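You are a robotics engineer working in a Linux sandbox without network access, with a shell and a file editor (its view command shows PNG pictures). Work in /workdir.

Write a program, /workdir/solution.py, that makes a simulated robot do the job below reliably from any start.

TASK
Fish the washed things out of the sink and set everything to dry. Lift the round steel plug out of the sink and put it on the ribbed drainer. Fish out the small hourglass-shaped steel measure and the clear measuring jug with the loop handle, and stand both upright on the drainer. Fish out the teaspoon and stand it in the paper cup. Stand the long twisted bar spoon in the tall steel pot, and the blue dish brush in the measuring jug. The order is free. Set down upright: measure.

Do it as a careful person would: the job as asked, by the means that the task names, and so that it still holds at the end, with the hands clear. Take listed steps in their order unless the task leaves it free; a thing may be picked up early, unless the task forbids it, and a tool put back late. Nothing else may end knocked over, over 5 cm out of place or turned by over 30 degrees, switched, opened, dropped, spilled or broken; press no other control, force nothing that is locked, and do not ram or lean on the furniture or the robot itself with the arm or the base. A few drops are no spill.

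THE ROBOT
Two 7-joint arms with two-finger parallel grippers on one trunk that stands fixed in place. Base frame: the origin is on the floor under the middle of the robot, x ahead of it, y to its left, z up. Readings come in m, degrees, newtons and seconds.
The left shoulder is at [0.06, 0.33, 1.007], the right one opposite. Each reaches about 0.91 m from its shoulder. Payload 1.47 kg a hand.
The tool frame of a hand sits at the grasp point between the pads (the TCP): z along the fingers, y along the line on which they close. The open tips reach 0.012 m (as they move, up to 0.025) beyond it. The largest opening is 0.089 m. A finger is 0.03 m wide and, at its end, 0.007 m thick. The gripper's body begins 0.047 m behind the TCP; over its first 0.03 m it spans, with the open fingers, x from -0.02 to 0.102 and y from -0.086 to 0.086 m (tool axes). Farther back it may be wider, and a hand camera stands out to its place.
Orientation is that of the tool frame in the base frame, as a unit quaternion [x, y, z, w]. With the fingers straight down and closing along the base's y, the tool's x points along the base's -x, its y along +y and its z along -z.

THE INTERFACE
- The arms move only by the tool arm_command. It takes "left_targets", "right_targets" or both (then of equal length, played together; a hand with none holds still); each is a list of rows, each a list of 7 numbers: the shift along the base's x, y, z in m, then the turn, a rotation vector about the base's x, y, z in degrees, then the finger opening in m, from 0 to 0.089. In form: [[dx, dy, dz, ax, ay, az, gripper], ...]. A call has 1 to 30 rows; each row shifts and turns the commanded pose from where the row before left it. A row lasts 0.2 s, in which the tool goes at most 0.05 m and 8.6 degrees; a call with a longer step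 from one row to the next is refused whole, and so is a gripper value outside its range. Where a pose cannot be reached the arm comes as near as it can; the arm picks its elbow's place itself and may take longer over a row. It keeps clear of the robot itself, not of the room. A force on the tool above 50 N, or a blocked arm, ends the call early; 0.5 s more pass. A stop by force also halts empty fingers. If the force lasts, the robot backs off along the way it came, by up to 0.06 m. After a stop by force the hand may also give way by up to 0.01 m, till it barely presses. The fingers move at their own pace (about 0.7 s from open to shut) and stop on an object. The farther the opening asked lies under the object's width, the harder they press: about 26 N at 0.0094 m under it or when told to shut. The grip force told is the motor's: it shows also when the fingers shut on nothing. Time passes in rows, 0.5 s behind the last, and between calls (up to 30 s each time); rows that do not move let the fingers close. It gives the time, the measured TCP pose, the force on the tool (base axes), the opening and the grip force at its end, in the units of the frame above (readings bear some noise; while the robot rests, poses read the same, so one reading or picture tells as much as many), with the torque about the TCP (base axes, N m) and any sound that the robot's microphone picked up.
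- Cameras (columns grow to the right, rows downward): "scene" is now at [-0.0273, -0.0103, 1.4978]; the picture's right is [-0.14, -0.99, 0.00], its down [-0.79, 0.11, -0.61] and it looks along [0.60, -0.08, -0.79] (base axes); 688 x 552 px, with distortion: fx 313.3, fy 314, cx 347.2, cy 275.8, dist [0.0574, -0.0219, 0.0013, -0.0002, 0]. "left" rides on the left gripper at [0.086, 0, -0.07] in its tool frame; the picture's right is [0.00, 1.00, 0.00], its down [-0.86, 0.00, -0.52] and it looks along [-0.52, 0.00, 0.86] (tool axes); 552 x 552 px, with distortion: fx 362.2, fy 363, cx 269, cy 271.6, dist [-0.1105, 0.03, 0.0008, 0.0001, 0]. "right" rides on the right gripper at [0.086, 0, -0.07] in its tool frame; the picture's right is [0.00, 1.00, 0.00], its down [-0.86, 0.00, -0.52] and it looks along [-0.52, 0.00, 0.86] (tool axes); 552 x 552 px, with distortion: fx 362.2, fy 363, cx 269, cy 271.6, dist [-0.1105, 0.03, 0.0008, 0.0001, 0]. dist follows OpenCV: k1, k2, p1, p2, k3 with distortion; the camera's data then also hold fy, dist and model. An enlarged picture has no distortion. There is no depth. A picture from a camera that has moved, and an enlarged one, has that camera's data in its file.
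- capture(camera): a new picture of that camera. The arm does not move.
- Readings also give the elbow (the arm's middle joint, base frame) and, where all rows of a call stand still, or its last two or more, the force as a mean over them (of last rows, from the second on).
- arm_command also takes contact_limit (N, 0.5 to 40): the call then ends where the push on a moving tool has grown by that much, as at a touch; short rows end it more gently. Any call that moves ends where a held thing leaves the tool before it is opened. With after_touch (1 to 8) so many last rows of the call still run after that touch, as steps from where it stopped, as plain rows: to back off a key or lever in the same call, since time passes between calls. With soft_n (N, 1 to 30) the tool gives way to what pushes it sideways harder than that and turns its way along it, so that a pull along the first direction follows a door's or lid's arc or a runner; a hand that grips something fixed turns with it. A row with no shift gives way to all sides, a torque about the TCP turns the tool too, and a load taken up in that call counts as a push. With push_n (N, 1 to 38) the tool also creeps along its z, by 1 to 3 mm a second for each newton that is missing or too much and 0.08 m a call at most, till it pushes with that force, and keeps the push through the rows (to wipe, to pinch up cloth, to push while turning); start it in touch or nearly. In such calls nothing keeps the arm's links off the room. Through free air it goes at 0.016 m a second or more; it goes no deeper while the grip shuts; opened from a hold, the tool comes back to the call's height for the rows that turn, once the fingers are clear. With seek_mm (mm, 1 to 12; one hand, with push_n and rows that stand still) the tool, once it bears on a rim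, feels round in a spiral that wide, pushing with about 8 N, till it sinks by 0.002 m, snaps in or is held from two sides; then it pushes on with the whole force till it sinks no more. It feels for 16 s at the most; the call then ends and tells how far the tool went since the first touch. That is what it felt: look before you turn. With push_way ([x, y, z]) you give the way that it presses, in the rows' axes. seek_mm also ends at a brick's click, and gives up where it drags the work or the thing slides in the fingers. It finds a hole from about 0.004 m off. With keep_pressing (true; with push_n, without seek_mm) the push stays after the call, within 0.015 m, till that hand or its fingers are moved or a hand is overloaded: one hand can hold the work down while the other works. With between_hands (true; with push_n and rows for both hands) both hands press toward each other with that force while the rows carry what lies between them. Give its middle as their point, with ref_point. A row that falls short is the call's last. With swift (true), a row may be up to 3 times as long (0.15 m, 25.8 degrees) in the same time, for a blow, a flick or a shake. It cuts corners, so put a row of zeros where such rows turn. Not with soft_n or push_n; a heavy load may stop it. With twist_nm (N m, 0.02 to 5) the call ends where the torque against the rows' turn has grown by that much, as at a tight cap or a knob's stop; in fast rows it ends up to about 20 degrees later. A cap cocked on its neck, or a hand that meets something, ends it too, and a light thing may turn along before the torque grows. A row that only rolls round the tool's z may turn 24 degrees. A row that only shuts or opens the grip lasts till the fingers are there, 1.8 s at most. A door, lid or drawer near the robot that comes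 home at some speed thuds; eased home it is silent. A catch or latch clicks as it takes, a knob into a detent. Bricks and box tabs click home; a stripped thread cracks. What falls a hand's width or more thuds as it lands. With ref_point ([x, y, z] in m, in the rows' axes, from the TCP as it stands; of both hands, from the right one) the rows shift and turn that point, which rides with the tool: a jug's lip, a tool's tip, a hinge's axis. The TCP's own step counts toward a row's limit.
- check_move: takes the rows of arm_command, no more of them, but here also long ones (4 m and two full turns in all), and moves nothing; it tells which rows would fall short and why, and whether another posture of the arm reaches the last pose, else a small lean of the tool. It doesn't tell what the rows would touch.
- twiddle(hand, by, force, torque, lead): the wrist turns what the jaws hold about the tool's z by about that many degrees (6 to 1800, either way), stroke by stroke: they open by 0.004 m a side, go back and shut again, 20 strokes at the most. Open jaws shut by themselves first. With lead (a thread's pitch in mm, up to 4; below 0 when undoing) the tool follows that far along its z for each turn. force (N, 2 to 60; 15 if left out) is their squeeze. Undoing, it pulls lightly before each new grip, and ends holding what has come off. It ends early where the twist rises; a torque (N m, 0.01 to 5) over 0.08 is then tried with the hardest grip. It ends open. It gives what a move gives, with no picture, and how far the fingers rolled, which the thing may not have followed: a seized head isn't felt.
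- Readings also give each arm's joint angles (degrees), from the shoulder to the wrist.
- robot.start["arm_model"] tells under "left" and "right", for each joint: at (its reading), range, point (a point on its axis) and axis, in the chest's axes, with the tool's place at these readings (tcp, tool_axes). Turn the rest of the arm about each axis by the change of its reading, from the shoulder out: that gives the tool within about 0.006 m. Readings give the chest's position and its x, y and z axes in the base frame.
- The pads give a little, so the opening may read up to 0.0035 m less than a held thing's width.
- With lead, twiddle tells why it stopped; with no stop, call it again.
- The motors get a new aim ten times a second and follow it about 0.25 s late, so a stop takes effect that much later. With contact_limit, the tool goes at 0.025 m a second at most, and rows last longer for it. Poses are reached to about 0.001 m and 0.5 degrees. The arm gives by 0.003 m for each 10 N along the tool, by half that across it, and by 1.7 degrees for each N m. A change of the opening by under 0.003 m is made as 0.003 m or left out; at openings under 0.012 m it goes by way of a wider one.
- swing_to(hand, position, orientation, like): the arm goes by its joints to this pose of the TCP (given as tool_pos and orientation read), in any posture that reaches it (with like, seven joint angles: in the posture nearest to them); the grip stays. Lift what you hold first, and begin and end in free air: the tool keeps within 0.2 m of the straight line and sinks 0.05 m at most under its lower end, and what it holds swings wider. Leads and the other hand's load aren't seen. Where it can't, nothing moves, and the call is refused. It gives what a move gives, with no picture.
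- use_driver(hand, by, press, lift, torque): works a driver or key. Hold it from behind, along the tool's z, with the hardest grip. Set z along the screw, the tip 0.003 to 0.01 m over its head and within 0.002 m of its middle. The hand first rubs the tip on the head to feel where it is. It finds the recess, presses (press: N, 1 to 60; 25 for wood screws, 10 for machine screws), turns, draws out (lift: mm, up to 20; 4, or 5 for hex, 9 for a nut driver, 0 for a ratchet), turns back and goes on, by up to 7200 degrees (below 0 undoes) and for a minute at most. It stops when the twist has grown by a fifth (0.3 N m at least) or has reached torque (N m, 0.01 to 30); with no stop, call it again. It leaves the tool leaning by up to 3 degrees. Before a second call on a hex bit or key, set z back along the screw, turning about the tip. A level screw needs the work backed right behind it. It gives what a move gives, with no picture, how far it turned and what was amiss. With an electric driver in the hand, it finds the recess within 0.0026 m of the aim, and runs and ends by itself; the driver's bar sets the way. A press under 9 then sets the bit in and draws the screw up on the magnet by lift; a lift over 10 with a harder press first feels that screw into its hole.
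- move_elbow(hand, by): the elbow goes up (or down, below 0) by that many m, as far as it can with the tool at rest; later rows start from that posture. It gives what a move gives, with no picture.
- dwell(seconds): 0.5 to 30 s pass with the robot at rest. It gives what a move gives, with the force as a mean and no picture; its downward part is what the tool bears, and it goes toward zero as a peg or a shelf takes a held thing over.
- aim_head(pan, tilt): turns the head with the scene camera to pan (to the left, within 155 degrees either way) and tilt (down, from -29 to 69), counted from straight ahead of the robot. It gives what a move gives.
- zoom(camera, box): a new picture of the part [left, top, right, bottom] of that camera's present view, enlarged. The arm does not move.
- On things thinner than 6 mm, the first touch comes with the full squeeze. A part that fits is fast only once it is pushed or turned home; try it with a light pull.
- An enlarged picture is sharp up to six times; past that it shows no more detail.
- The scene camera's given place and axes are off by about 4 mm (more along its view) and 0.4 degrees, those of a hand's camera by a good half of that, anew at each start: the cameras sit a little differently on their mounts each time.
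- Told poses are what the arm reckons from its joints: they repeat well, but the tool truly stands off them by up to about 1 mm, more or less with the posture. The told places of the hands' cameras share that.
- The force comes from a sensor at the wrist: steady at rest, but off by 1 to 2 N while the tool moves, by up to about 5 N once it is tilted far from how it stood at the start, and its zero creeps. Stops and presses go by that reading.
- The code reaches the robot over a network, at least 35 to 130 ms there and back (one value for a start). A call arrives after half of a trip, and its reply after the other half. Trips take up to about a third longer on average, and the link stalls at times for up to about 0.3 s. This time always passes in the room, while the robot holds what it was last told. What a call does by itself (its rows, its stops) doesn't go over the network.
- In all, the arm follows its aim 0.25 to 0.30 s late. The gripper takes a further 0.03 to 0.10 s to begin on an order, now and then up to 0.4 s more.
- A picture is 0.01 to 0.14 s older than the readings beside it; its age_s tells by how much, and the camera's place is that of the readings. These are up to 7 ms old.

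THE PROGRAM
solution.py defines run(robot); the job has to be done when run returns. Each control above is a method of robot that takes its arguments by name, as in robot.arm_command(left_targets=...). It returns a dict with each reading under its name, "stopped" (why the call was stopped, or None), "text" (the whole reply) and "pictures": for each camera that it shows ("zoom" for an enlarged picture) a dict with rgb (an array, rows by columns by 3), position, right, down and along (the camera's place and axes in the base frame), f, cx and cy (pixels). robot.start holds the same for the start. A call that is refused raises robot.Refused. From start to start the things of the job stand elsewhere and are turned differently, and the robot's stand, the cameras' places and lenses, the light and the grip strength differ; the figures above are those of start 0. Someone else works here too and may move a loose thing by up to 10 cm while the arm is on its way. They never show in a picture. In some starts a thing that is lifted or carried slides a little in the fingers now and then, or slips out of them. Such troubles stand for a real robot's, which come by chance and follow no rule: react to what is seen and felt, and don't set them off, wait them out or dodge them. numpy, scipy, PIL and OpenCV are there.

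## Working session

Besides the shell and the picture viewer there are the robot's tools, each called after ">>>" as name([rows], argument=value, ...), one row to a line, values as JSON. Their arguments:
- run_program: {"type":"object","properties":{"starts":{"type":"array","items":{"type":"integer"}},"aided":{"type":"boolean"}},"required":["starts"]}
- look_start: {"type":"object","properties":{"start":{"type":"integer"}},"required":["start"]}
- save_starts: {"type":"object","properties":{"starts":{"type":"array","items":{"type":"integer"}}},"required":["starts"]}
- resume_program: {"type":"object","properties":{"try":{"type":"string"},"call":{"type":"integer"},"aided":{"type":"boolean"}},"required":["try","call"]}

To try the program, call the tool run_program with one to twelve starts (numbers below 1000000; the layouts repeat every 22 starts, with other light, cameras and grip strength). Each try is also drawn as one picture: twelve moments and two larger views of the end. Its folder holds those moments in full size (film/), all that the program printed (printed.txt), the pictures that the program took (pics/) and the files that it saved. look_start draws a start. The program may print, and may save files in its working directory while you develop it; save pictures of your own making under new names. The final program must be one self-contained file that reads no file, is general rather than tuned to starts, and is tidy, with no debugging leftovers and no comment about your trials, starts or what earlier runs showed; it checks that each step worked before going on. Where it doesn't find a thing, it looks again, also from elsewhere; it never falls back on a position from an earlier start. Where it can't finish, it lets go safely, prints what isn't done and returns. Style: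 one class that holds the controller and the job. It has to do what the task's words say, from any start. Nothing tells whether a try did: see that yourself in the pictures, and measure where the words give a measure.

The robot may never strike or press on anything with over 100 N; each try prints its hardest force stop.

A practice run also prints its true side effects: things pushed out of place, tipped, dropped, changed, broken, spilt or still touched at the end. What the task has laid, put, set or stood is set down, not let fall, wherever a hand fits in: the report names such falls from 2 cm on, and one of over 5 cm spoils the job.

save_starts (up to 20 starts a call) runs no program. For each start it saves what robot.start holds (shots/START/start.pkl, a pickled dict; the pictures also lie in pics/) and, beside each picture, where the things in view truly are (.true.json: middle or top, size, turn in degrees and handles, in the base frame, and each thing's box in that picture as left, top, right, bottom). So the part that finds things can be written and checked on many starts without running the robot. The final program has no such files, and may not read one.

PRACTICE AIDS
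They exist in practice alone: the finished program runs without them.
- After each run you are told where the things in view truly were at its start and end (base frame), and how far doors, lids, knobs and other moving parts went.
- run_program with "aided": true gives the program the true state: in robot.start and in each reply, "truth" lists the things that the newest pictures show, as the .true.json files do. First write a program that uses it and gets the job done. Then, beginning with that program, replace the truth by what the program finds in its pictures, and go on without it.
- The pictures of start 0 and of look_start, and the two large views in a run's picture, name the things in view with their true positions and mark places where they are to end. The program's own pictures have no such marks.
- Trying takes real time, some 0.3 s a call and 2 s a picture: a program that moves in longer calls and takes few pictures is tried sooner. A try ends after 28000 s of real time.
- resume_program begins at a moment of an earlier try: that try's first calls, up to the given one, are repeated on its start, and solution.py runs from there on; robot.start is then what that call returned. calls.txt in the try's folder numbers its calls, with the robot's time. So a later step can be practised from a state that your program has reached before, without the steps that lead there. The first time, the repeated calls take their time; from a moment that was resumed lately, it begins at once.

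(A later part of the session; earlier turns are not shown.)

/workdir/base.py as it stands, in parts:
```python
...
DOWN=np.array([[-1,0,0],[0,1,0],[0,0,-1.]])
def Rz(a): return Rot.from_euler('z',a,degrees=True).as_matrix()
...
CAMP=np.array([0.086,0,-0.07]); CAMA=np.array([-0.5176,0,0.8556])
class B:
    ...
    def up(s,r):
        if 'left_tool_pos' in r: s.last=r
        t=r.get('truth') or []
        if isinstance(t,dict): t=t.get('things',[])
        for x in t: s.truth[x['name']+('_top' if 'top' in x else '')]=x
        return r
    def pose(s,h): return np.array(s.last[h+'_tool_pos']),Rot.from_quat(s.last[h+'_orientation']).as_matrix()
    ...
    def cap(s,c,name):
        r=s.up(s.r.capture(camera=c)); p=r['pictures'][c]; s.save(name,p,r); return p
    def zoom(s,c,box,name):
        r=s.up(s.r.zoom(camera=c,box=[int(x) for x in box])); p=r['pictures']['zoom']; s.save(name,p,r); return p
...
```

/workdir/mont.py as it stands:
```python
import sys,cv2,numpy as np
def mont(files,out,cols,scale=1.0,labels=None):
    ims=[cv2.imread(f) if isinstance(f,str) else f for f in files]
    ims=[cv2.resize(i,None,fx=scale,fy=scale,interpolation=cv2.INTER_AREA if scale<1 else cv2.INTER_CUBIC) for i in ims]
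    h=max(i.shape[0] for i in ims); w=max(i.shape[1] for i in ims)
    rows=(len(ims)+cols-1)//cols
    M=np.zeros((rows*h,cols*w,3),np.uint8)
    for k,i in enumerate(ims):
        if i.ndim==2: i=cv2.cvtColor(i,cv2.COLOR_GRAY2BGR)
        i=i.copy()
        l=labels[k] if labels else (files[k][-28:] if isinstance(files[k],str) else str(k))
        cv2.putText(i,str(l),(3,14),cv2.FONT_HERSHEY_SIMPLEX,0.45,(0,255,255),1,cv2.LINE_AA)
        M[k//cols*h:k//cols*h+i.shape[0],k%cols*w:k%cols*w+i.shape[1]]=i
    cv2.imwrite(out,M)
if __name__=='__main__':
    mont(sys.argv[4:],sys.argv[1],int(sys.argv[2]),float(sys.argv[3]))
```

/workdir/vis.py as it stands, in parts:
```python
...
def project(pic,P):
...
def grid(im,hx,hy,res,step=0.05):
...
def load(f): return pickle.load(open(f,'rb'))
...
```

View /workdir/v/a.png

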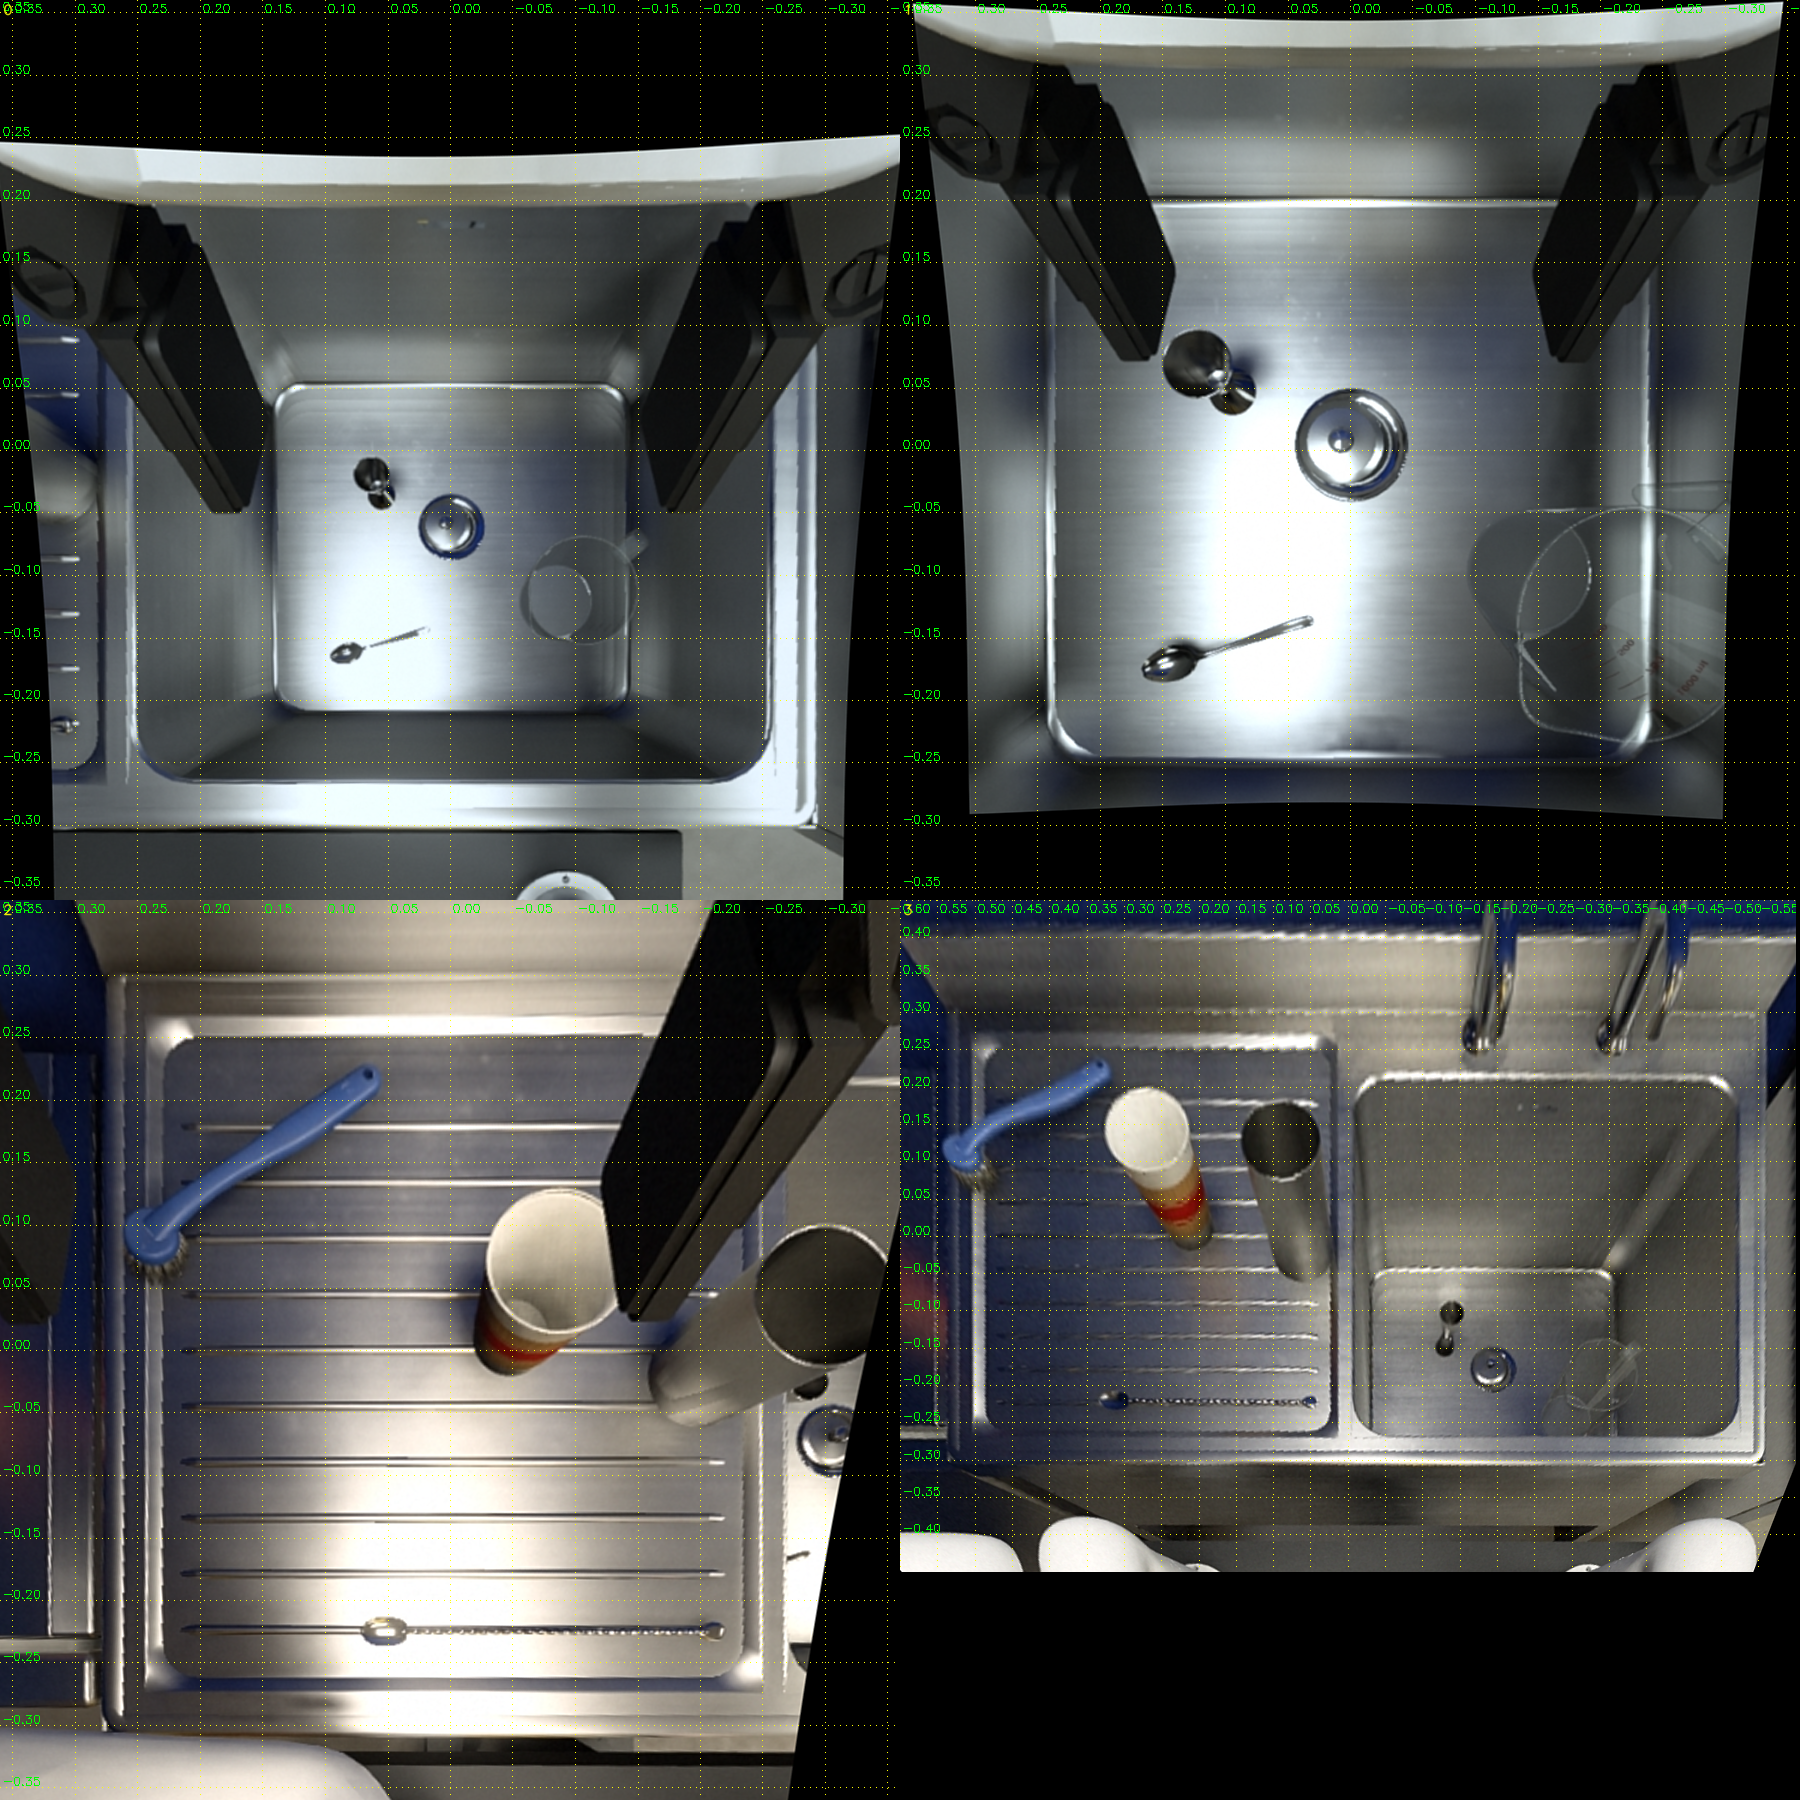

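```bash
cd /workdir
cat > kin.py <<'E'
import numpy as np
from scipy.spatial.transform import Rotation as Rot
class Arm:
    def __init__(s,start,hand):
        m=start['arm_model'][hand]
        A=np.array(start['chest axes']).T; o=np.array(start['chest position'])
        s.at=np.radians(m['at']); s.lo,s.hi=np.radians(m['range']).T
        s.pt=np.array(m['point'])@A.T+o; s.ax=np.array(m['axis'])@A.T; s.ax/=np.linalg.norm(s.ax,axis=1)[:,None]
        s.tcp=A@m['tcp']+o; s.R=Rot.from_matrix(A@np.array(m['tool_axes']).T).as_matrix()
        s.K=np.array([np.cross(np.eye(3),a) for a in s.ax]); s.K2=s.K@s.K
    def links(s,q):
        q=np.atleast_2d(q); d=q-s.at; n=len(q)
        R=np.tile(np.eye(3),(n,1,1)); t=np.zeros((n,3)); Rs=[];ts=[]
        for j in range(7):
            E=np.eye(3)+np.sin(d[:,j,None,None])*s.K[j]+(1-np.cos(d[:,j,None,None]))*s.K2[j]
            t=t+np.einsum('nij,nj->ni',R,s.pt[j]-E@s.pt[j]); R=R@E
            Rs.append(R); ts.append(t)
        return np.stack(Rs,1),np.stack(ts,1)
    def fk(s,q):
        R,t=s.links(q); p=R[:,6]@s.tcp+t[:,6]
        ax=np.einsum('njab,jb->nja',R,s.ax); pt=np.einsum('njab,jb->nja',R,s.pt)+t
        J=np.concatenate([np.cross(ax,p[:,None]-pt),ax],2).transpose(0,2,1)
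        return p,R[:,6]@s.R,J
    def ik(s,p,R,q,it=40,rest=None,margin=0.17):
        q=np.atleast_2d(q).copy()
        for i in range(it):
            pp,RR,J=s.fk(q)
            e=np.concatenate([p-pp,Rot.from_matrix(R@RR.transpose(0,2,1)).as_rotvec()],1)
            W=np.array([1,1,1,.3,.3,.3]); J=J*W[:,None]; e=e*W
            Ji=J.transpose(0,2,1)@np.linalg.inv(J@J.transpose(0,2,1)+(1e-5+0.05*(e*e).sum(1))[:,None,None]*np.eye(6))
            dq=np.einsum('nij,nj->ni',Ji,e)
            if rest is not None and i<it-6:
                g=0.3*(rest-q); dq+=g-np.einsum('nij,nj->ni',Ji@J,g)
            dq*=np.minimum(1,0.4/np.abs(dq).max(1,keepdims=True).clip(1e-9))
            q=np.clip(q+dq,s.lo+margin,s.hi-margin)
        return q,np.linalg.norm(e,axis=1)
E
python3 -c "
from kin import *; import pickle,glob
np.set_printoptions(precision=4,suppress=True,linewidth=150)
st=pickle.load(open('shots/2/start.pkl','rb'))
for h in ('left','right'):
    a=Arm(st,h)
    R,t=a.links(np.zeros(7))
    print(h); print(np.einsum('jab,jb->ja',R[0],a.pt)+t[0]); print(np.einsum('jab,jb->ja',R[0],a.ax)); print(a.fk(np.zeros(7))[:2])
    for f in sorted(glob.glob('runs/003_start2/[bd]*.pkl')):
        s=pickle.load(open(f,'rb'))['state']; q=np.radians(s[h+'_joint angles'])
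        print(s[h+'_joint angles'],s[h+'_tool_pos'],a.fk(q)[0][0]-s[h+'_tool_pos'])
"
```

```text
left
[[ 0.0599  0.33    1.0071]
 [ 0.0599  0.33    1.0071]
 [ 0.0599  0.33    1.3001]
 [ 0.1124  0.33    1.3001]
 [ 0.0349  0.33    1.6426]
 [ 0.0349  0.33    1.6426]
 [-0.0411  0.3299  1.7395]]
[[ 0.      0.     -1.    ]
 [-0.0004  1.      0.    ]
 [ 0.      0.0001 -1.    ]
 [-0.0004  1.      0.0001]
 [ 0.0001  0.0001 -1.    ]
 [-0.0004  1.      0.0001]
 [ 0.0002  0.0001 -1.    ]]
(array([[-0.0411,  0.3298,  1.8893]]), array([[[-1.    ,  0.0004, -0.0002],
        [-0.0004, -1.    , -0.0001],
        [-0.0002, -0.0001,  1.    ]]]))
[77.8, -51.9, -28.6, 67.5, -51.0, 150.9, -168.0] [0.2495, 0.5504, 1.3005] [ 0.0002 -0.0002  0.0002]
[77.8, -51.9, -28.6, 67.5, -51.0, 151.0, -168.1] [0.2494, 0.5507, 1.3004] [-0.0002 -0.0004  0.0002]
[77.8, -51.9, -28.6, 67.5, -50.9, 150.9, -168.0] [0.2496, 0.5504, 1.3003] [-0.     -0.0005  0.0004]
[77.8, -51.9, -28.6, 67.5, -50.9, 150.9, -168.0] [0.2496, 0.5503, 1.3004] [-0.     -0.0004  0.0003]
[137.4, -30.1, -86.4, 29.4, -46.1, 156.1, -167.8] [0.3923, 0.4087, 1.2989] [ 0.0004  0.0003 -0.    ]
[145.3, -30.6, -94.0, 23.5, -49.6, 157.3, -172.1] [0.4015, 0.4105, 1.2941] [-0.      0.0004  0.    ]
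[151.4, -31.3, -98.9, 20.4, -49.3, 157.5, -171.2] [0.4106, 0.3961, 1.2888] [-0.0002  0.0002  0.0002]
right
[[ 0.0601 -0.33    1.0071]
 [ 0.0601 -0.33    1.0071]
 [ 0.0601 -0.33    1.3001]
 [ 0.1126 -0.33    1.3001]
 [ 0.0352 -0.33    1.6426]
 [ 0.0352 -0.33    1.6426]
 [-0.0408 -0.33    1.7396]]
[[ 0.      0.      1.    ]
 [-0.0004  1.      0.    ]
 [-0.0001 -0.      1.    ]
 [-0.0003  1.      0.    ]
 [ 0.      0.      1.    ]
 [-0.0003  1.      0.    ]
 [-0.0001  0.      1.    ]]
(array([[-0.0408, -0.33  ,  1.8894]]), array([[[-1.    ,  0.0003, -0.0001],
        [-0.0003, -1.    ,  0.    ],
        [-0.0001,  0.    ,  1.    ]]]))
[142.6, -31.1, -94.2, 61.7, -14.8, 132.7, -135.7] [0.4233, -0.2035, 1.1973] [ 0.     -0.0002  0.0001]
[175.1, -47.0, -100.5, 33.2, -33.4, 139.8, -131.8] [0.486, -0.1405, 1.1641] [ 0.0001 -0.0002  0.0004]
[160.3, -48.3, -100.5, 32.2, -44.6, 143.7, -154.1] [0.5275, -0.3034, 1.1471] [-0.0001  0.0001  0.0004]
[145.6, -63.6, -99.3, 79.9, -44.5, 105.5, -135.5] [0.5494, -0.2037, 0.8975] [0.0003 0.0004 0.0003]
[87.0, -54.6, -22.8, 71.2, -46.0, 153.9, -149.3] [0.2512, -0.4995, 1.3007] [0.0004 0.0004 0.0001]
[87.0, -54.6, -22.8, 71.2, -46.0, 153.9, -149.3] [0.2514, -0.4991, 1.3007] [ 0.0002 -0.      0.0001]
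[87.0, -54.6, -22.8, 71.2, -46.0, 153.9, -149.3] [0.2513, -0.4992, 1.3007] [0.0003 0.0001 0.0001]
```

```bash
cd /workdir; cat > e2.py <<'E'
def run(robot):
    np.set_printoptions(precision=3,suppress=True,linewidth=150)
    b=B(robot); A={h:Arm(robot.start,h) for h in('left','right')}
    rng=np.random.default_rng(0); LOG=[]
    Q=lambda h: np.array(b.last[h+'_joint angles'])
    def swing(h,p,R,rest=(0,10,0,90,0,60,0)):
        a=A[h]; rest=np.radians(rest)
        q,e=a.ik(np.array(p),R,rest+rng.normal(0,0.7,(30,7)),rest=rest)
        ok=e<1e-3
        if not ok.any(): print('no ik',p); return
        q=q[ok]; q=q[np.argmin(((q-rest)**2).sum(1))]
        t=b.last['time_s']; q0=Q(h)
        try: r=b.up(robot.swing_to(hand=h,position=list(map(float,p)),orientation=Rot.from_matrix(R).as_quat().tolist(),like=np.degrees(q).tolist()))
        except robot.Refused as e: print('refused',e); return
        print('swing',h,np.degrees(q),'got',Q(h),'dq',np.abs(Q(h)-q0).max(),'t',round(r['time_s']-t,1),r['stopped'],b.pose(h)[0]-p)
        return r
    def line(h,d,w=(0,0,0),n=6):
        for i in range(n):
            q0=Q(h); r=b.up(robot.arm_command(**{h+'_targets':[[*d,*w,b.g[h]]]}))
            LOG.append((h,q0,d,w,Q(h))); print('   ',Q(h),r['stopped'] or '')
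    F=Rz(180)@DOWN
    r=swing('left',[0.3,0.5,1.25],F); print(r['text'])
    swing('right',[0.5,-0.2,1.15],F)
    b.cap('scene','s1')
    swing('right',[0.5,-0.2,1.13],F)
    swing('right',[0.5,-0.2,1.13],F,rest=(40,10,-40,90,0,60,0))
    swing('right',[0.5,-0.2,1.13],F)
    line('right',[0,0,-0.04],n=8); line('right',[0,0,0.04],n=8)
    swing('right',[0.5,-0.2,1.13],Rz(90)@F)
    line('right',[0,0,-0.04],n=6); line('right',[0,0,0.04],n=6)
    line('right',[0,-0.04,0],n=4); line('right',[0,0,0],[0,0,8],n=6)
    swing('right',[0.5,-0.15,1.2],F)
    # left camera looks at the right hand
    def view(h,c,t,up=(0,0,1),rest=(0,10,0,90,0,60,0)):
        al=np.array(t)-c; al/=np.linalg.norm(al); rt=np.cross(al,up); rt/=np.linalg.norm(rt); dn=np.cross(al,rt)
        Ct=np.array([[0,1,0],np.cross(CAMA,[0,1,0]),CAMA]).T
        R=np.array([rt,dn,al]).T@Ct.T
        return swing(h,np.array(c)-R@CAMP,R,rest)
    view('left',np.array([0.45,0.33,1.33]),[0.45,-0.15,1.33])
    for k,(yaw,g) in enumerate([(0,0.089),(90,0.089),(90,0.0),(-90,0.04)]):
        swing('right',[0.5,-0.15,1.2],Rz(yaw)@F)
        b.g['right']=g; b.up(robot.arm_command(right_targets=[[0,0,0,0,0,0,g]]))
        b.cap('left',f'l{k}'); b.zoom('left',[150,200,400,450],f'lz{k}'); b.cap('right',f'r{k}')
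    b.cap('scene','s2')
    pickle.dump(LOG,open('log.pkl','wb'))
E
cat base.py kin.py e2.py > solution.py
```

```text
(no output)
```

>>> run_program(starts=[2])

```text
start 2: the program ran to its end; ended at 62 s after 68 calls; force stops 0; side effects: none; picture: runs/004_start2/film.png
truly, at the start (base frame, m): plug middle [0.538, -0.195, 0.63], turned -94.0 degrees; steel sink drainer top [0.531, 0.32, 0.895], turned -90.0 degrees; spirit measure middle [0.579, -0.107, 0.661], turned -137.0 degrees; bar spoon middle [0.31, 0.25, 0.899], turned 90.0 degrees; teaspoon middle [0.376, -0.106, 0.624], turned 106.0 degrees; paper cup top [0.544, 0.274, 0.9], turned 89.0 degrees; measuring jug middle [0.444, -0.357, 0.689], turned -49.0 degrees; dish brush middle [0.67, 0.478, 0.915], turned 129.0 degrees; jug top [0.434, -0.346, 0.621], turned -49.0 degrees; steel pot middle [0.513, 0.124, 0.96], turned 59.0 degrees; paper cup middle [0.544, 0.274, 0.951], turned 89.0 degrees; steel sink hot tap head middle [0.796, -0.113, 1.073], turned to 0.0 degrees (shut 0.0, open 85.0)
truly, at the end (base frame, m): plug middle [0.538, -0.195, 0.63], turned -94.0 degrees; steel sink drainer top [0.531, 0.32, 0.895], turned -90.0 degrees; spirit measure middle [0.579, -0.107, 0.661], turned -137.0 degrees; bar spoon middle [0.31, 0.25, 0.899], turned 90.0 degrees; teaspoon middle [0.376, -0.106, 0.624], turned 106.0 degrees; paper cup top [0.544, 0.274, 0.9], turned 89.0 degrees; measuring jug middle [0.444, -0.357, 0.689], turned -49.0 degrees; dish brush middle [0.67, 0.478, 0.915], turned 129.0 degrees; jug top [0.434, -0.346, 0.621], turned -49.0 degrees; steel sink hot tap head middle [0.796, -0.113, 1.073], turned to 0.0 degrees (shut 0.0, open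 85.0); steel sink cold tap head middle [0.796, -0.293, 1.073], turned to 0.0 degrees (shut 0.0, open 85.0); steel pot middle [0.513, 0.124, 0.96], turned 59.0 degrees; paper cup middle [0.544, 0.274, 0.951], turned 89.0 degrees
truly, parts that move: steel sink hot tap head turns from 0 (shut) to 85 (open) degrees: 0 at the start, 0 to 0 on the way, 0 at the end; steel sink cold tap head turns from 0 (shut) to 85 (open) degrees: 0 at the start, 0 to 0 on the way, 0 at the end
2.4  37.6  14.4] 
    [ 22.    7.4  -5.8 128.9   1.4  43.7  15.1] 
    [ 22.    3.4  -5.7 126.5   0.8  50.   15.6] 
    [ 21.9   0.1  -5.5 123.1   0.3  56.7  16. ] 
    [ 21.7  -2.2  -5.3 118.9   0.   63.2  16.2] 
    [ 21.6  -3.5  -5.1 113.8  -0.1  69.6  16.3] 
    [ 21.4  -4.2  -4.9 108.   -0.1  76.2  16.4] 
    [ 21.2  -3.8  -4.8 100.9  -0.1  82.8  16.3] 
    [21.1 -2.6 -4.6 93.   0.  89.6 16.3] 
swing right [  9.33   -2.548   6.879  92.999   0.298  89.533 -73.779] got [ 21.8  -2.4  -5.2  92.7  -0.1  89.9 -73.5] dq 89.8 t 2.6 None [-0. -0.  0.]
    [ 21.6  -3.7  -5.  100.9  -0.3  82.9 -73.3] 
    [ 21.5  -4.   -4.9 107.7  -0.3  76.4 -73.3] 
    [ 21.3  -3.4  -4.8 113.5  -0.2  69.9 -73.4] 
    [ 21.2  -1.9  -4.7 118.6  -0.1  63.4 -73.5] 
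    [ 21.    0.3  -4.6 122.9   0.1  56.9 -73.6] 
    [ 20.8   3.5  -4.4 126.2   0.5  50.4 -73.9] 
    [ 20.7   0.2  -4.2 123.    0.1  56.7 -73.6] 
    [ 20.6  -2.1  -4.1 118.8  -0.1  63.2 -73.5] 
    [ 20.5  -3.5  -3.9 113.7  -0.2  69.8 -73.4] 
    [ 20.3  -4.   -3.8 107.8  -0.2  76.3 -73.4] 
    [ 20.2  -3.7  -3.6 100.9  -0.2  82.8 -73.4] 
    [ 20.1  -2.6  -3.5  93.2  -0.1  89.4 -73.5] 
    [ 17.8  -4.4  -5.9  95.   -0.3  89.4 -78.2] 
    [ 15.5  -5.8  -8.4  96.4  -0.7  89.4 -83. ] 
    [ 13.2  -6.3 -11.   96.9  -1.1  89.3 -87.8] 
    [ 11.   -6.1 -13.7  96.7  -1.3  89.4 -92.7] 
    [  11.3   -6.1  -14.    96.7   -1.4   89.4 -100.7] 
    [  11.6   -6.1  -14.3   96.7   -1.5   89.4 -108.6] 
    [  11.9   -6.2  -14.6   96.7   -1.5   89.4 -116.8] 
    [  12.2   -6.2  -14.9   96.7   -1.5   89.4 -124.7] 
    [  12.5   -6.2  -15.2   96.7   -1.6   89.4 -132.4] 
    [  12.9   -6.2  -15.5   96.7   -1.6   89.4 -140.3] 
swing right [ 13.418   6.26    9.911  70.549  -1.111 103.285  23.036] got [ 14.8   6.3   8.4  70.4  -1.  103.4  22.9] dq 163.20000000000002 t 4.0 None [-0.  0.  0.]
refused it found no way there; nothing moved
swing right [ 13.418   6.26    9.912  70.549  -1.111 103.285  23.036] got [ 14.9   6.3   8.4  70.4  -1.  103.4  22.8] dq 0.09999999999999964 t 0.8 None [0. 0. 0.]
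swing right [  9.84    6.33   13.947  70.563  -1.57  103.291 -66.636] got [ 11.2   6.2  12.5  70.6  -1.4 103.2 -66.7] dq 89.5 t 2.7 None [-0.  0.  0.]
swing right [  9.84    6.33   13.946  70.563  -1.57  103.291 -66.636] got [ 11.2   6.2  12.5  70.6  -1.4 103.2 -66.6] dq 0.0 t 0.9 None [-0.  0.  0.]
swing right [ 16.861   6.201   6.029  70.558  -0.674 103.277 112.721] got [ 18.    6.1   4.7  70.6  -0.5 103.3 112.6] dq 179.2 t 4.5 None [-0. -0. -0.]
```

```bash
cd /workdir; head -42 runs/004_start2/printed.txt | cut -c1-250; ls runs/004_start2/pics/*.png; python3 mont.py v/a.png 3 0.8 runs/004_start2/pics/0[0-9][1-9]_scene.png $(ls runs/004_start2/pics/*_right.png | tail -3) $(ls runs/004_start2/pics/*_scene.png | tail -1)
```

```text
swing left [ -8.678 -25.325 -15.954  91.579  -7.329 112.728 -26.033] got [ -7.1 -25.7 -17.   91.7  -7.7 112.8 -25.4] dq 119.9 t 3.2 None [-0.001  0.    -0.   ]
time_s: 3.2
left_tool_pos: [0.2992, 0.5002, 1.2499]
left_orientation: [1.0, 0.0, 0.002, 0.001]
left_ft_force: [0.2, 0.0, 0.0]
left_moment: [0.01, 0.04, -0.01]
left_grip_width: 0.0888
left_grasp_force: 0.1
left_joint angles: [-7.1, -25.7, -17.0, 91.7, -7.7, 112.8, -25.4]
left_elbow: [-0.0232, 0.335, 1.2929]
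right_tool_pos: [0.3884, -0.0488, 1.1998]
right_orientation: [-0.001, 1.0, 0.0, 0.0]
right_ft_force: [-0.1, 0.0, 0.2]
right_moment: [-0.01, -0.02, 0.0]
right_grip_width: 0.0888
right_grasp_force: 0.0
right_joint angles: [35.9, -3.2, 4.4, 81.7, 0.2, 101.5, -139.7]
right_elbow: [0.087, -0.306, 1.3019]
chest position: [0.0, -0.0, 1.0071]
chest axes: [[1.0, 0.0, 0.0], [0.0, 1.0, 0.0], [0.0, 0.0, 1.0]]
head pan, tilt: [8.9, 54.8]
swing right [ 7.889 -1.527  8.369 88.492  0.216 93.023 16.287] got [19.8 -1.4 -3.5 88.2  0.2 93.1 16.2] dq 155.89999999999998 t 3.8 None [ 0.    -0.001  0.001]
swing right [ 7.7   -2.546  8.453 92.986  0.367 89.535 16.162] got [19.8 -2.5 -3.4 92.8  0.1 89.7 16.2] dq 4.599999999999994 t 1.2 None [ 0.    -0.     0.001]
swing right [ 47.915  -2.937 -30.308  92.986  -1.49   89.553  17.672] got [ 42.9  -2.8 -25.6  93.   -0.9  89.5  17.1] dq 23.099999999999998 t 1.3 None [ 0. -0. -0.]
swing right [ 7.7   -2.546  8.453 92.986  0.367 89.535 16.162] got [23.8 -2.5 -7.2 92.9 -0.1 89.6 16.4] dq 19.099999999999998 t 1.5 None [-0.  0.  0.]
    [ 23.6  -3.7  -7.  100.9  -0.2  82.8  16.5] 
    [ 23.4  -4.1  -6.8 107.6  -0.2  76.4  16.5] 
    [ 23.2  -3.4  -6.7 113.6  -0.2  69.8  16.4] 
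    [ 23.   -2.1  -6.5 118.8   0.   63.4  16.2] 
    [ 22.8   0.3  -6.4 122.8   0.3  57.   16. ] 
    [ 22.5   3.5  -6.2 126.2   0.8  50.4  15.6] 
    [ 22.3   7.5  -6.  128.8   1.5  43.9  15.2] 
    [ 22.   12.3  -5.6 130.3   2.4  37.6  14.4] 
    [ 22.    7.4  -5.8 128.9   1.4  43.7  15.1] 
    [ 22.    3.4  -5.7 126.5   0.8  50.   15.6] 
    [ 21.9   0.1  -5.5 123.1   0.3  56.7  16. ] 
    [ 21.7  -2.2  -5.3 118.9   0.   63.2  16.2] 
    [ 21.6  -3.5  -5.1 113.8  -0.1  69.6  16.3] 
    [ 21.4  -4.2  -4.9 108.   -0.1  76.2  16.4] 
    [ 21.2  -3.8  -4.8 100.9  -0.1  82.8  16.3] 
    [21.1 -2.6 -4.6 93.   0.  89.6 16.3] 
swing right [  9.33   -2.548   6.879  92.999   0.298  89.533 -73.779] got [ 21.8  -2.4  -5.2  92.7  -0.1  89.9 -73.5] dq 89.8 t 2.6 None [-0. -0.  0.]
runs/004_start2/pics/000_left.png
runs/004_start2/pics/000_right.png
runs/004_start2/pics/000_scene.png
runs/004_start2/pics/004_scene.png
runs/004_start2/pics/058_left.png
runs/004_start2/pics/059_zoom.png
runs/004_start2/pics/060_right.png
runs/004_start2/pics/064_left.png
runs/004_start2/pics/065_zoom.png
runs/004_start2/pics/066_right.png
runs/004_start2/pics/069_left.png
runs/004_start2/pics/070_zoom.png
runs/004_start2/pics/071_right.png
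runs/004_start2/pics/075_left.png
runs/004_start2/pics/076_zoom.png
runs/004_start2/pics/077_right.png
runs/004_start2/pics/078_scene.png
```

View /workdir/v/a.png

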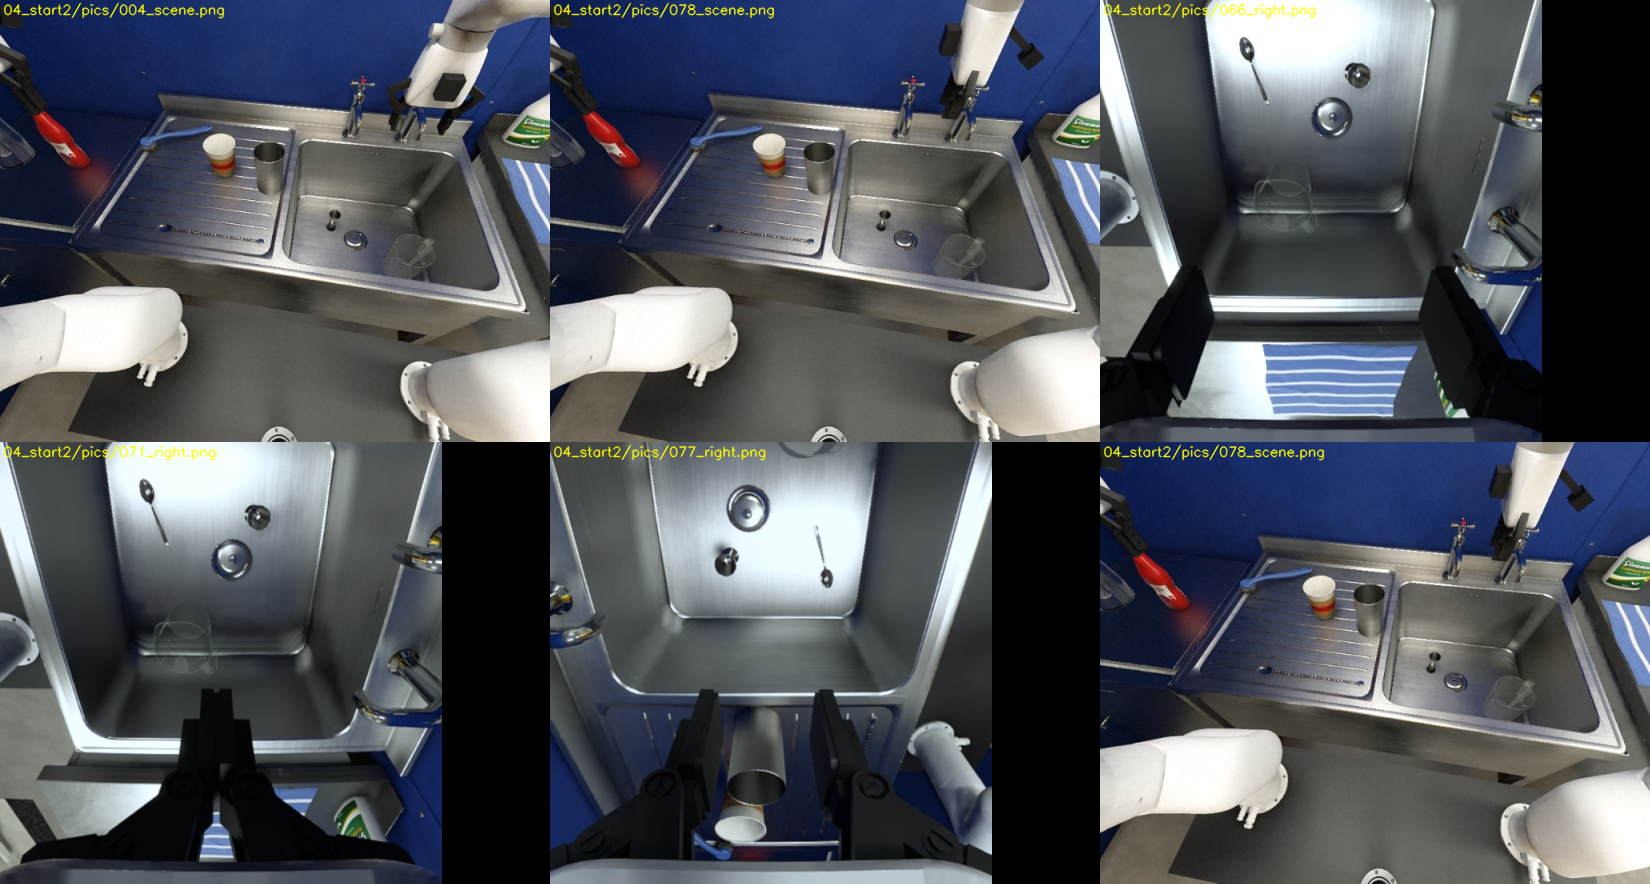

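```bash
cd /workdir; cat > e3.py <<'E'
def run(robot):
    np.set_printoptions(precision=3,suppress=True,linewidth=150)
    b=B(robot); A={h:Arm(robot.start,h) for h in('left','right')}
    rng=np.random.default_rng(0); LOG=[]
    Q=lambda h: np.array(b.last[h+'_joint angles'])
    def goq(h,q):
        p,R,_=A[h].fk(np.radians(q)); t=b.last['time_s']
        try: r=b.up(robot.swing_to(hand=h,position=p[0].tolist(),orientation=Rot.from_matrix(R[0]).as_quat().tolist(),like=list(map(float,q))))
        except robot.Refused as e: print('refused',q,e); return
        print('goq',h,np.array(q),'got',Q(h),round(r['time_s']-t,1),r['stopped'],p[0])
    goq('left',[0,-20,0,90,0,100,0])
    goq('right',[20,0,0,80,0,100,0])
    # left hand turned to look at the right arm
    a=A['left']; al=np.array([0,-1,-0.05]); al/=np.linalg.norm(al); best=None
    for roll in range(0,360,30):
        rt=np.cross(al,[0,0,1]); rt/=np.linalg.norm(rt); rt=Rot.from_rotvec(al*np.radians(roll)).apply(rt); dn=np.cross(al,rt)
        Ct=np.array([[0,1,0],np.cross(CAMA,[0,1,0]),CAMA]).T
        R=np.array([rt,dn,al]).T@Ct.T; rest=np.radians([0,0,0,90,0,80,0])
        q,e=a.ik(np.array([0.42,0.36,1.32])-R@CAMP,R,rest+rng.normal(0,0.7,(30,7)),rest=rest)
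        for qq in q[e<1e-3]:
            c=((qq-rest)**2).sum()
            if best is None or c<best[0]: best=(c,qq)
    q0=Q('left'); q1=np.degrees(best[1])
    for t in (0.25,0.5,0.75,1): goq('left',q0+(q1-q0)*t)
    b.up(robot.aim_head(pan=-15,tilt=25))
    for k,(q,g) in enumerate([([20,0,0,80,0,100,0],0.089),([20,0,0,80,0,100,90],0.089),([20,0,0,80,0,100,90],0.0),([20,0,0,80,-90,60,0],0.0),([20,0,0,80,0,10,0],0.04),([-10,0,0,80,80,90,0],0.04)]):
        goq('right',q)
        b.g['right']=g; b.up(robot.arm_command(right_targets=[[0,0,0,0,0,0,g]]))
        b.cap('left',f'l{k}'); b.cap('scene',f's{k}')
        if k<3:
            pic=b.cap('left','tmp'); p,R=b.pose('right'); uv=project(pic,p-R[:,2]*0.09); 
            b.zoom('left',[uv[0]-130,uv[1]-130,uv[0]+130,uv[1]+130],f'z{k}')
E
cat base.py kin.py vis.py e3.py > solution.py
```

```text
(no output)
```

>>> run_program(starts=[2])

```text
start 2: the program ran to its end; ended at 32 s after 37 calls; force stops 0; side effects: none; picture: runs/005_start2/film.png
truly, at the start (base frame, m): plug middle [0.538, -0.195, 0.63], turned -94.0 degrees; steel sink drainer top [0.531, 0.32, 0.895], turned -90.0 degrees; spirit measure middle [0.579, -0.107, 0.661], turned -137.0 degrees; bar spoon middle [0.31, 0.25, 0.899], turned 90.0 degrees; teaspoon middle [0.376, -0.106, 0.624], turned 106.0 degrees; paper cup top [0.544, 0.274, 0.9], turned 89.0 degrees; measuring jug middle [0.444, -0.357, 0.689], turned -49.0 degrees; dish brush middle [0.67, 0.478, 0.915], turned 129.0 degrees; jug top [0.434, -0.346, 0.621], turned -49.0 degrees; steel pot middle [0.513, 0.124, 0.96], turned 59.0 degrees; paper cup middle [0.544, 0.274, 0.951], turned 89.0 degrees; steel sink hot tap head middle [0.796, -0.113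, 1.073], turned to 0.0 degrees (shut 0.0, open 85.0)
truly, at the end (base frame, m): plug middle [0.538, -0.195, 0.63], turned -94.0 degrees; steel sink drainer top [0.531, 0.32, 0.895], turned -90.0 degrees; spirit measure middle [0.579, -0.107, 0.661], turned -137.0 degrees; bar spoon middle [0.31, 0.25, 0.899], turned 90.0 degrees; paper cup top [0.544, 0.274, 0.9], turned 89.0 degrees; measuring jug middle [0.444, -0.357, 0.689], turned -49.0 degrees; dish brush middle [0.67, 0.478, 0.915], turned 129.0 degrees; jug top [0.434, -0.346, 0.621], turned -49.0 degrees; steel sink hot tap head middle [0.796, -0.113, 1.073], turned to 0.0 degrees (shut 0.0, open 85.0); paper cup middle [0.544, 0.274, 0.951], turned 89.0 degrees; steel pot middle [0.513, 0.124, 0.96], turned 59.0 degrees; steel sink cold tap head middle [0.796, -0.293, 1.073], turned to 0.0 degrees (shut 0.0, open 85.0)
truly, parts that move: steel sink hot tap head turns from 0 (shut) to 85 (open) degrees: 0 at the start, 0 to 0 on the way, 0 at the end; steel sink cold tap head turns from 0 (shut) to 85 (open) degrees: 0 at the start, 0 to 0 on the way, 0 at the end
goq left [  0 -20   0  90   0 100   0] got [  2.1 -19.8  -1.4  89.8  -0.7 100.2   0.6] 3.6 None [0.422 0.33  1.261]
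goq right [ 20   0   0  80   0 100   0] got [ 22.7   0.4  -2.7  79.4  -0.1 100.5   0.1] 3.6 None [ 0.485 -0.175  1.189]
goq left [  1.719 -25.603  -4.952  97.734  14.241  95.001  10.146] got [  1.5 -25.6  -4.8  97.7  14.3  95.   10.2] 1.3 None [0.412 0.294 1.258]
goq left [  1.238 -31.406  -8.504 105.768  29.182  89.702  19.793] got [  0.7 -31.5  -8.2 105.8  29.3  89.8  19.6] 1.1 None [0.403 0.266 1.272]
goq left [  0.757 -37.209 -12.057 113.803  44.122  84.403  29.439] got [ -0.2 -36.9 -11.6 113.4  44.4  85.   29.2] 1.1 None [0.396 0.251 1.299]
goq left [  0.276 -43.013 -15.609 121.837  59.063  79.104  39.085] got [ -1.3 -42.9 -14.8 121.8  59.6  79.7  38.8] 1.1 None [0.388 0.255 1.333]
goq right [ 20   0   0  80   0 100   0] got [ 22.8   0.4  -2.7  79.4  -0.1 100.5   0. ] 0.8 None [ 0.485 -0.175  1.189]
goq right [ 20   0   0  80   0 100  90] got [21.9 -0.1 -1.8 80.1  0.1 99.9 90.1] 2.7 None [ 0.485 -0.175  1.189]
goq right [ 20   0   0  80   0 100  90] got [21.9 -0.1 -1.8 80.1  0.1 99.9 90. ] 1.0 None [ 0.485 -0.175  1.189]
goq right [ 20   0   0  80 -90  60   0] got [ 20.6   0.1  -0.6  80.  -90.1  59.9   0.1] 2.8 None [ 0.649 -0.302  1.469]
goq right [20  0  0 80  0 10  0] got [19.8  0.   0.2 80.1 -0.5  9.8  0.6] 2.7 None [ 0.646 -0.117  1.512]
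goq right [-10   0   0  80  80  90   0] got [  4.1   0.  -14.   79.9  80.   90.    0.3] 2.4 None [ 0.554 -0.17   1.407]
```

```bash
cd /workdir; cat > t1.py <<'E'
from vis import *; from mont import mont
from scipy.spatial.transform import Rotation as Rot
R0='runs/005_start2/'
ims=[]
for f,ax in (('z0',0),('z1',1),('z2',1),('l0',0)):
    d=load(R0+f+'.pkl'); pic=d['pic']; s=d['state']; p=np.array(s['right_tool_pos']); R=Rot.from_quat(s['right_orientation']).as_matrix()
    res=0.0005 if f[0]=='z' else 0.001; hx=0.17 if f[0]=='z' else 0.34; hy=hx*0.85
    U,V=np.meshgrid(np.arange(hx,-hx,-res),np.arange(hy,-hy,-res),indexing='ij')
    off=0.1 if f[0]=='z' else 0.2
    P=p-(U+off)[...,None]*R[:,2]+V[...,None]*R[:,ax]
    uv=project(pic,P).astype(np.float32)
    im=cv2.remap(pic['rgb'],uv[...,0],uv[...,1],cv2.INTER_CUBIC)
    im=(255*(im/255.)**0.6).astype(np.uint8)
    ims.append(grid(im,hx,hy,res,0.02 if f[0]=='z' else 0.05)[...,::-1])
for f in ('l3','l4','l5','s0','s3'): ims.append(load(R0+f+'.pkl')['pic']['rgb'][:,:580,::-1])
mont(ims,'v/a.png',3)
E
python3 t1.py
```

```text
(no output)
```

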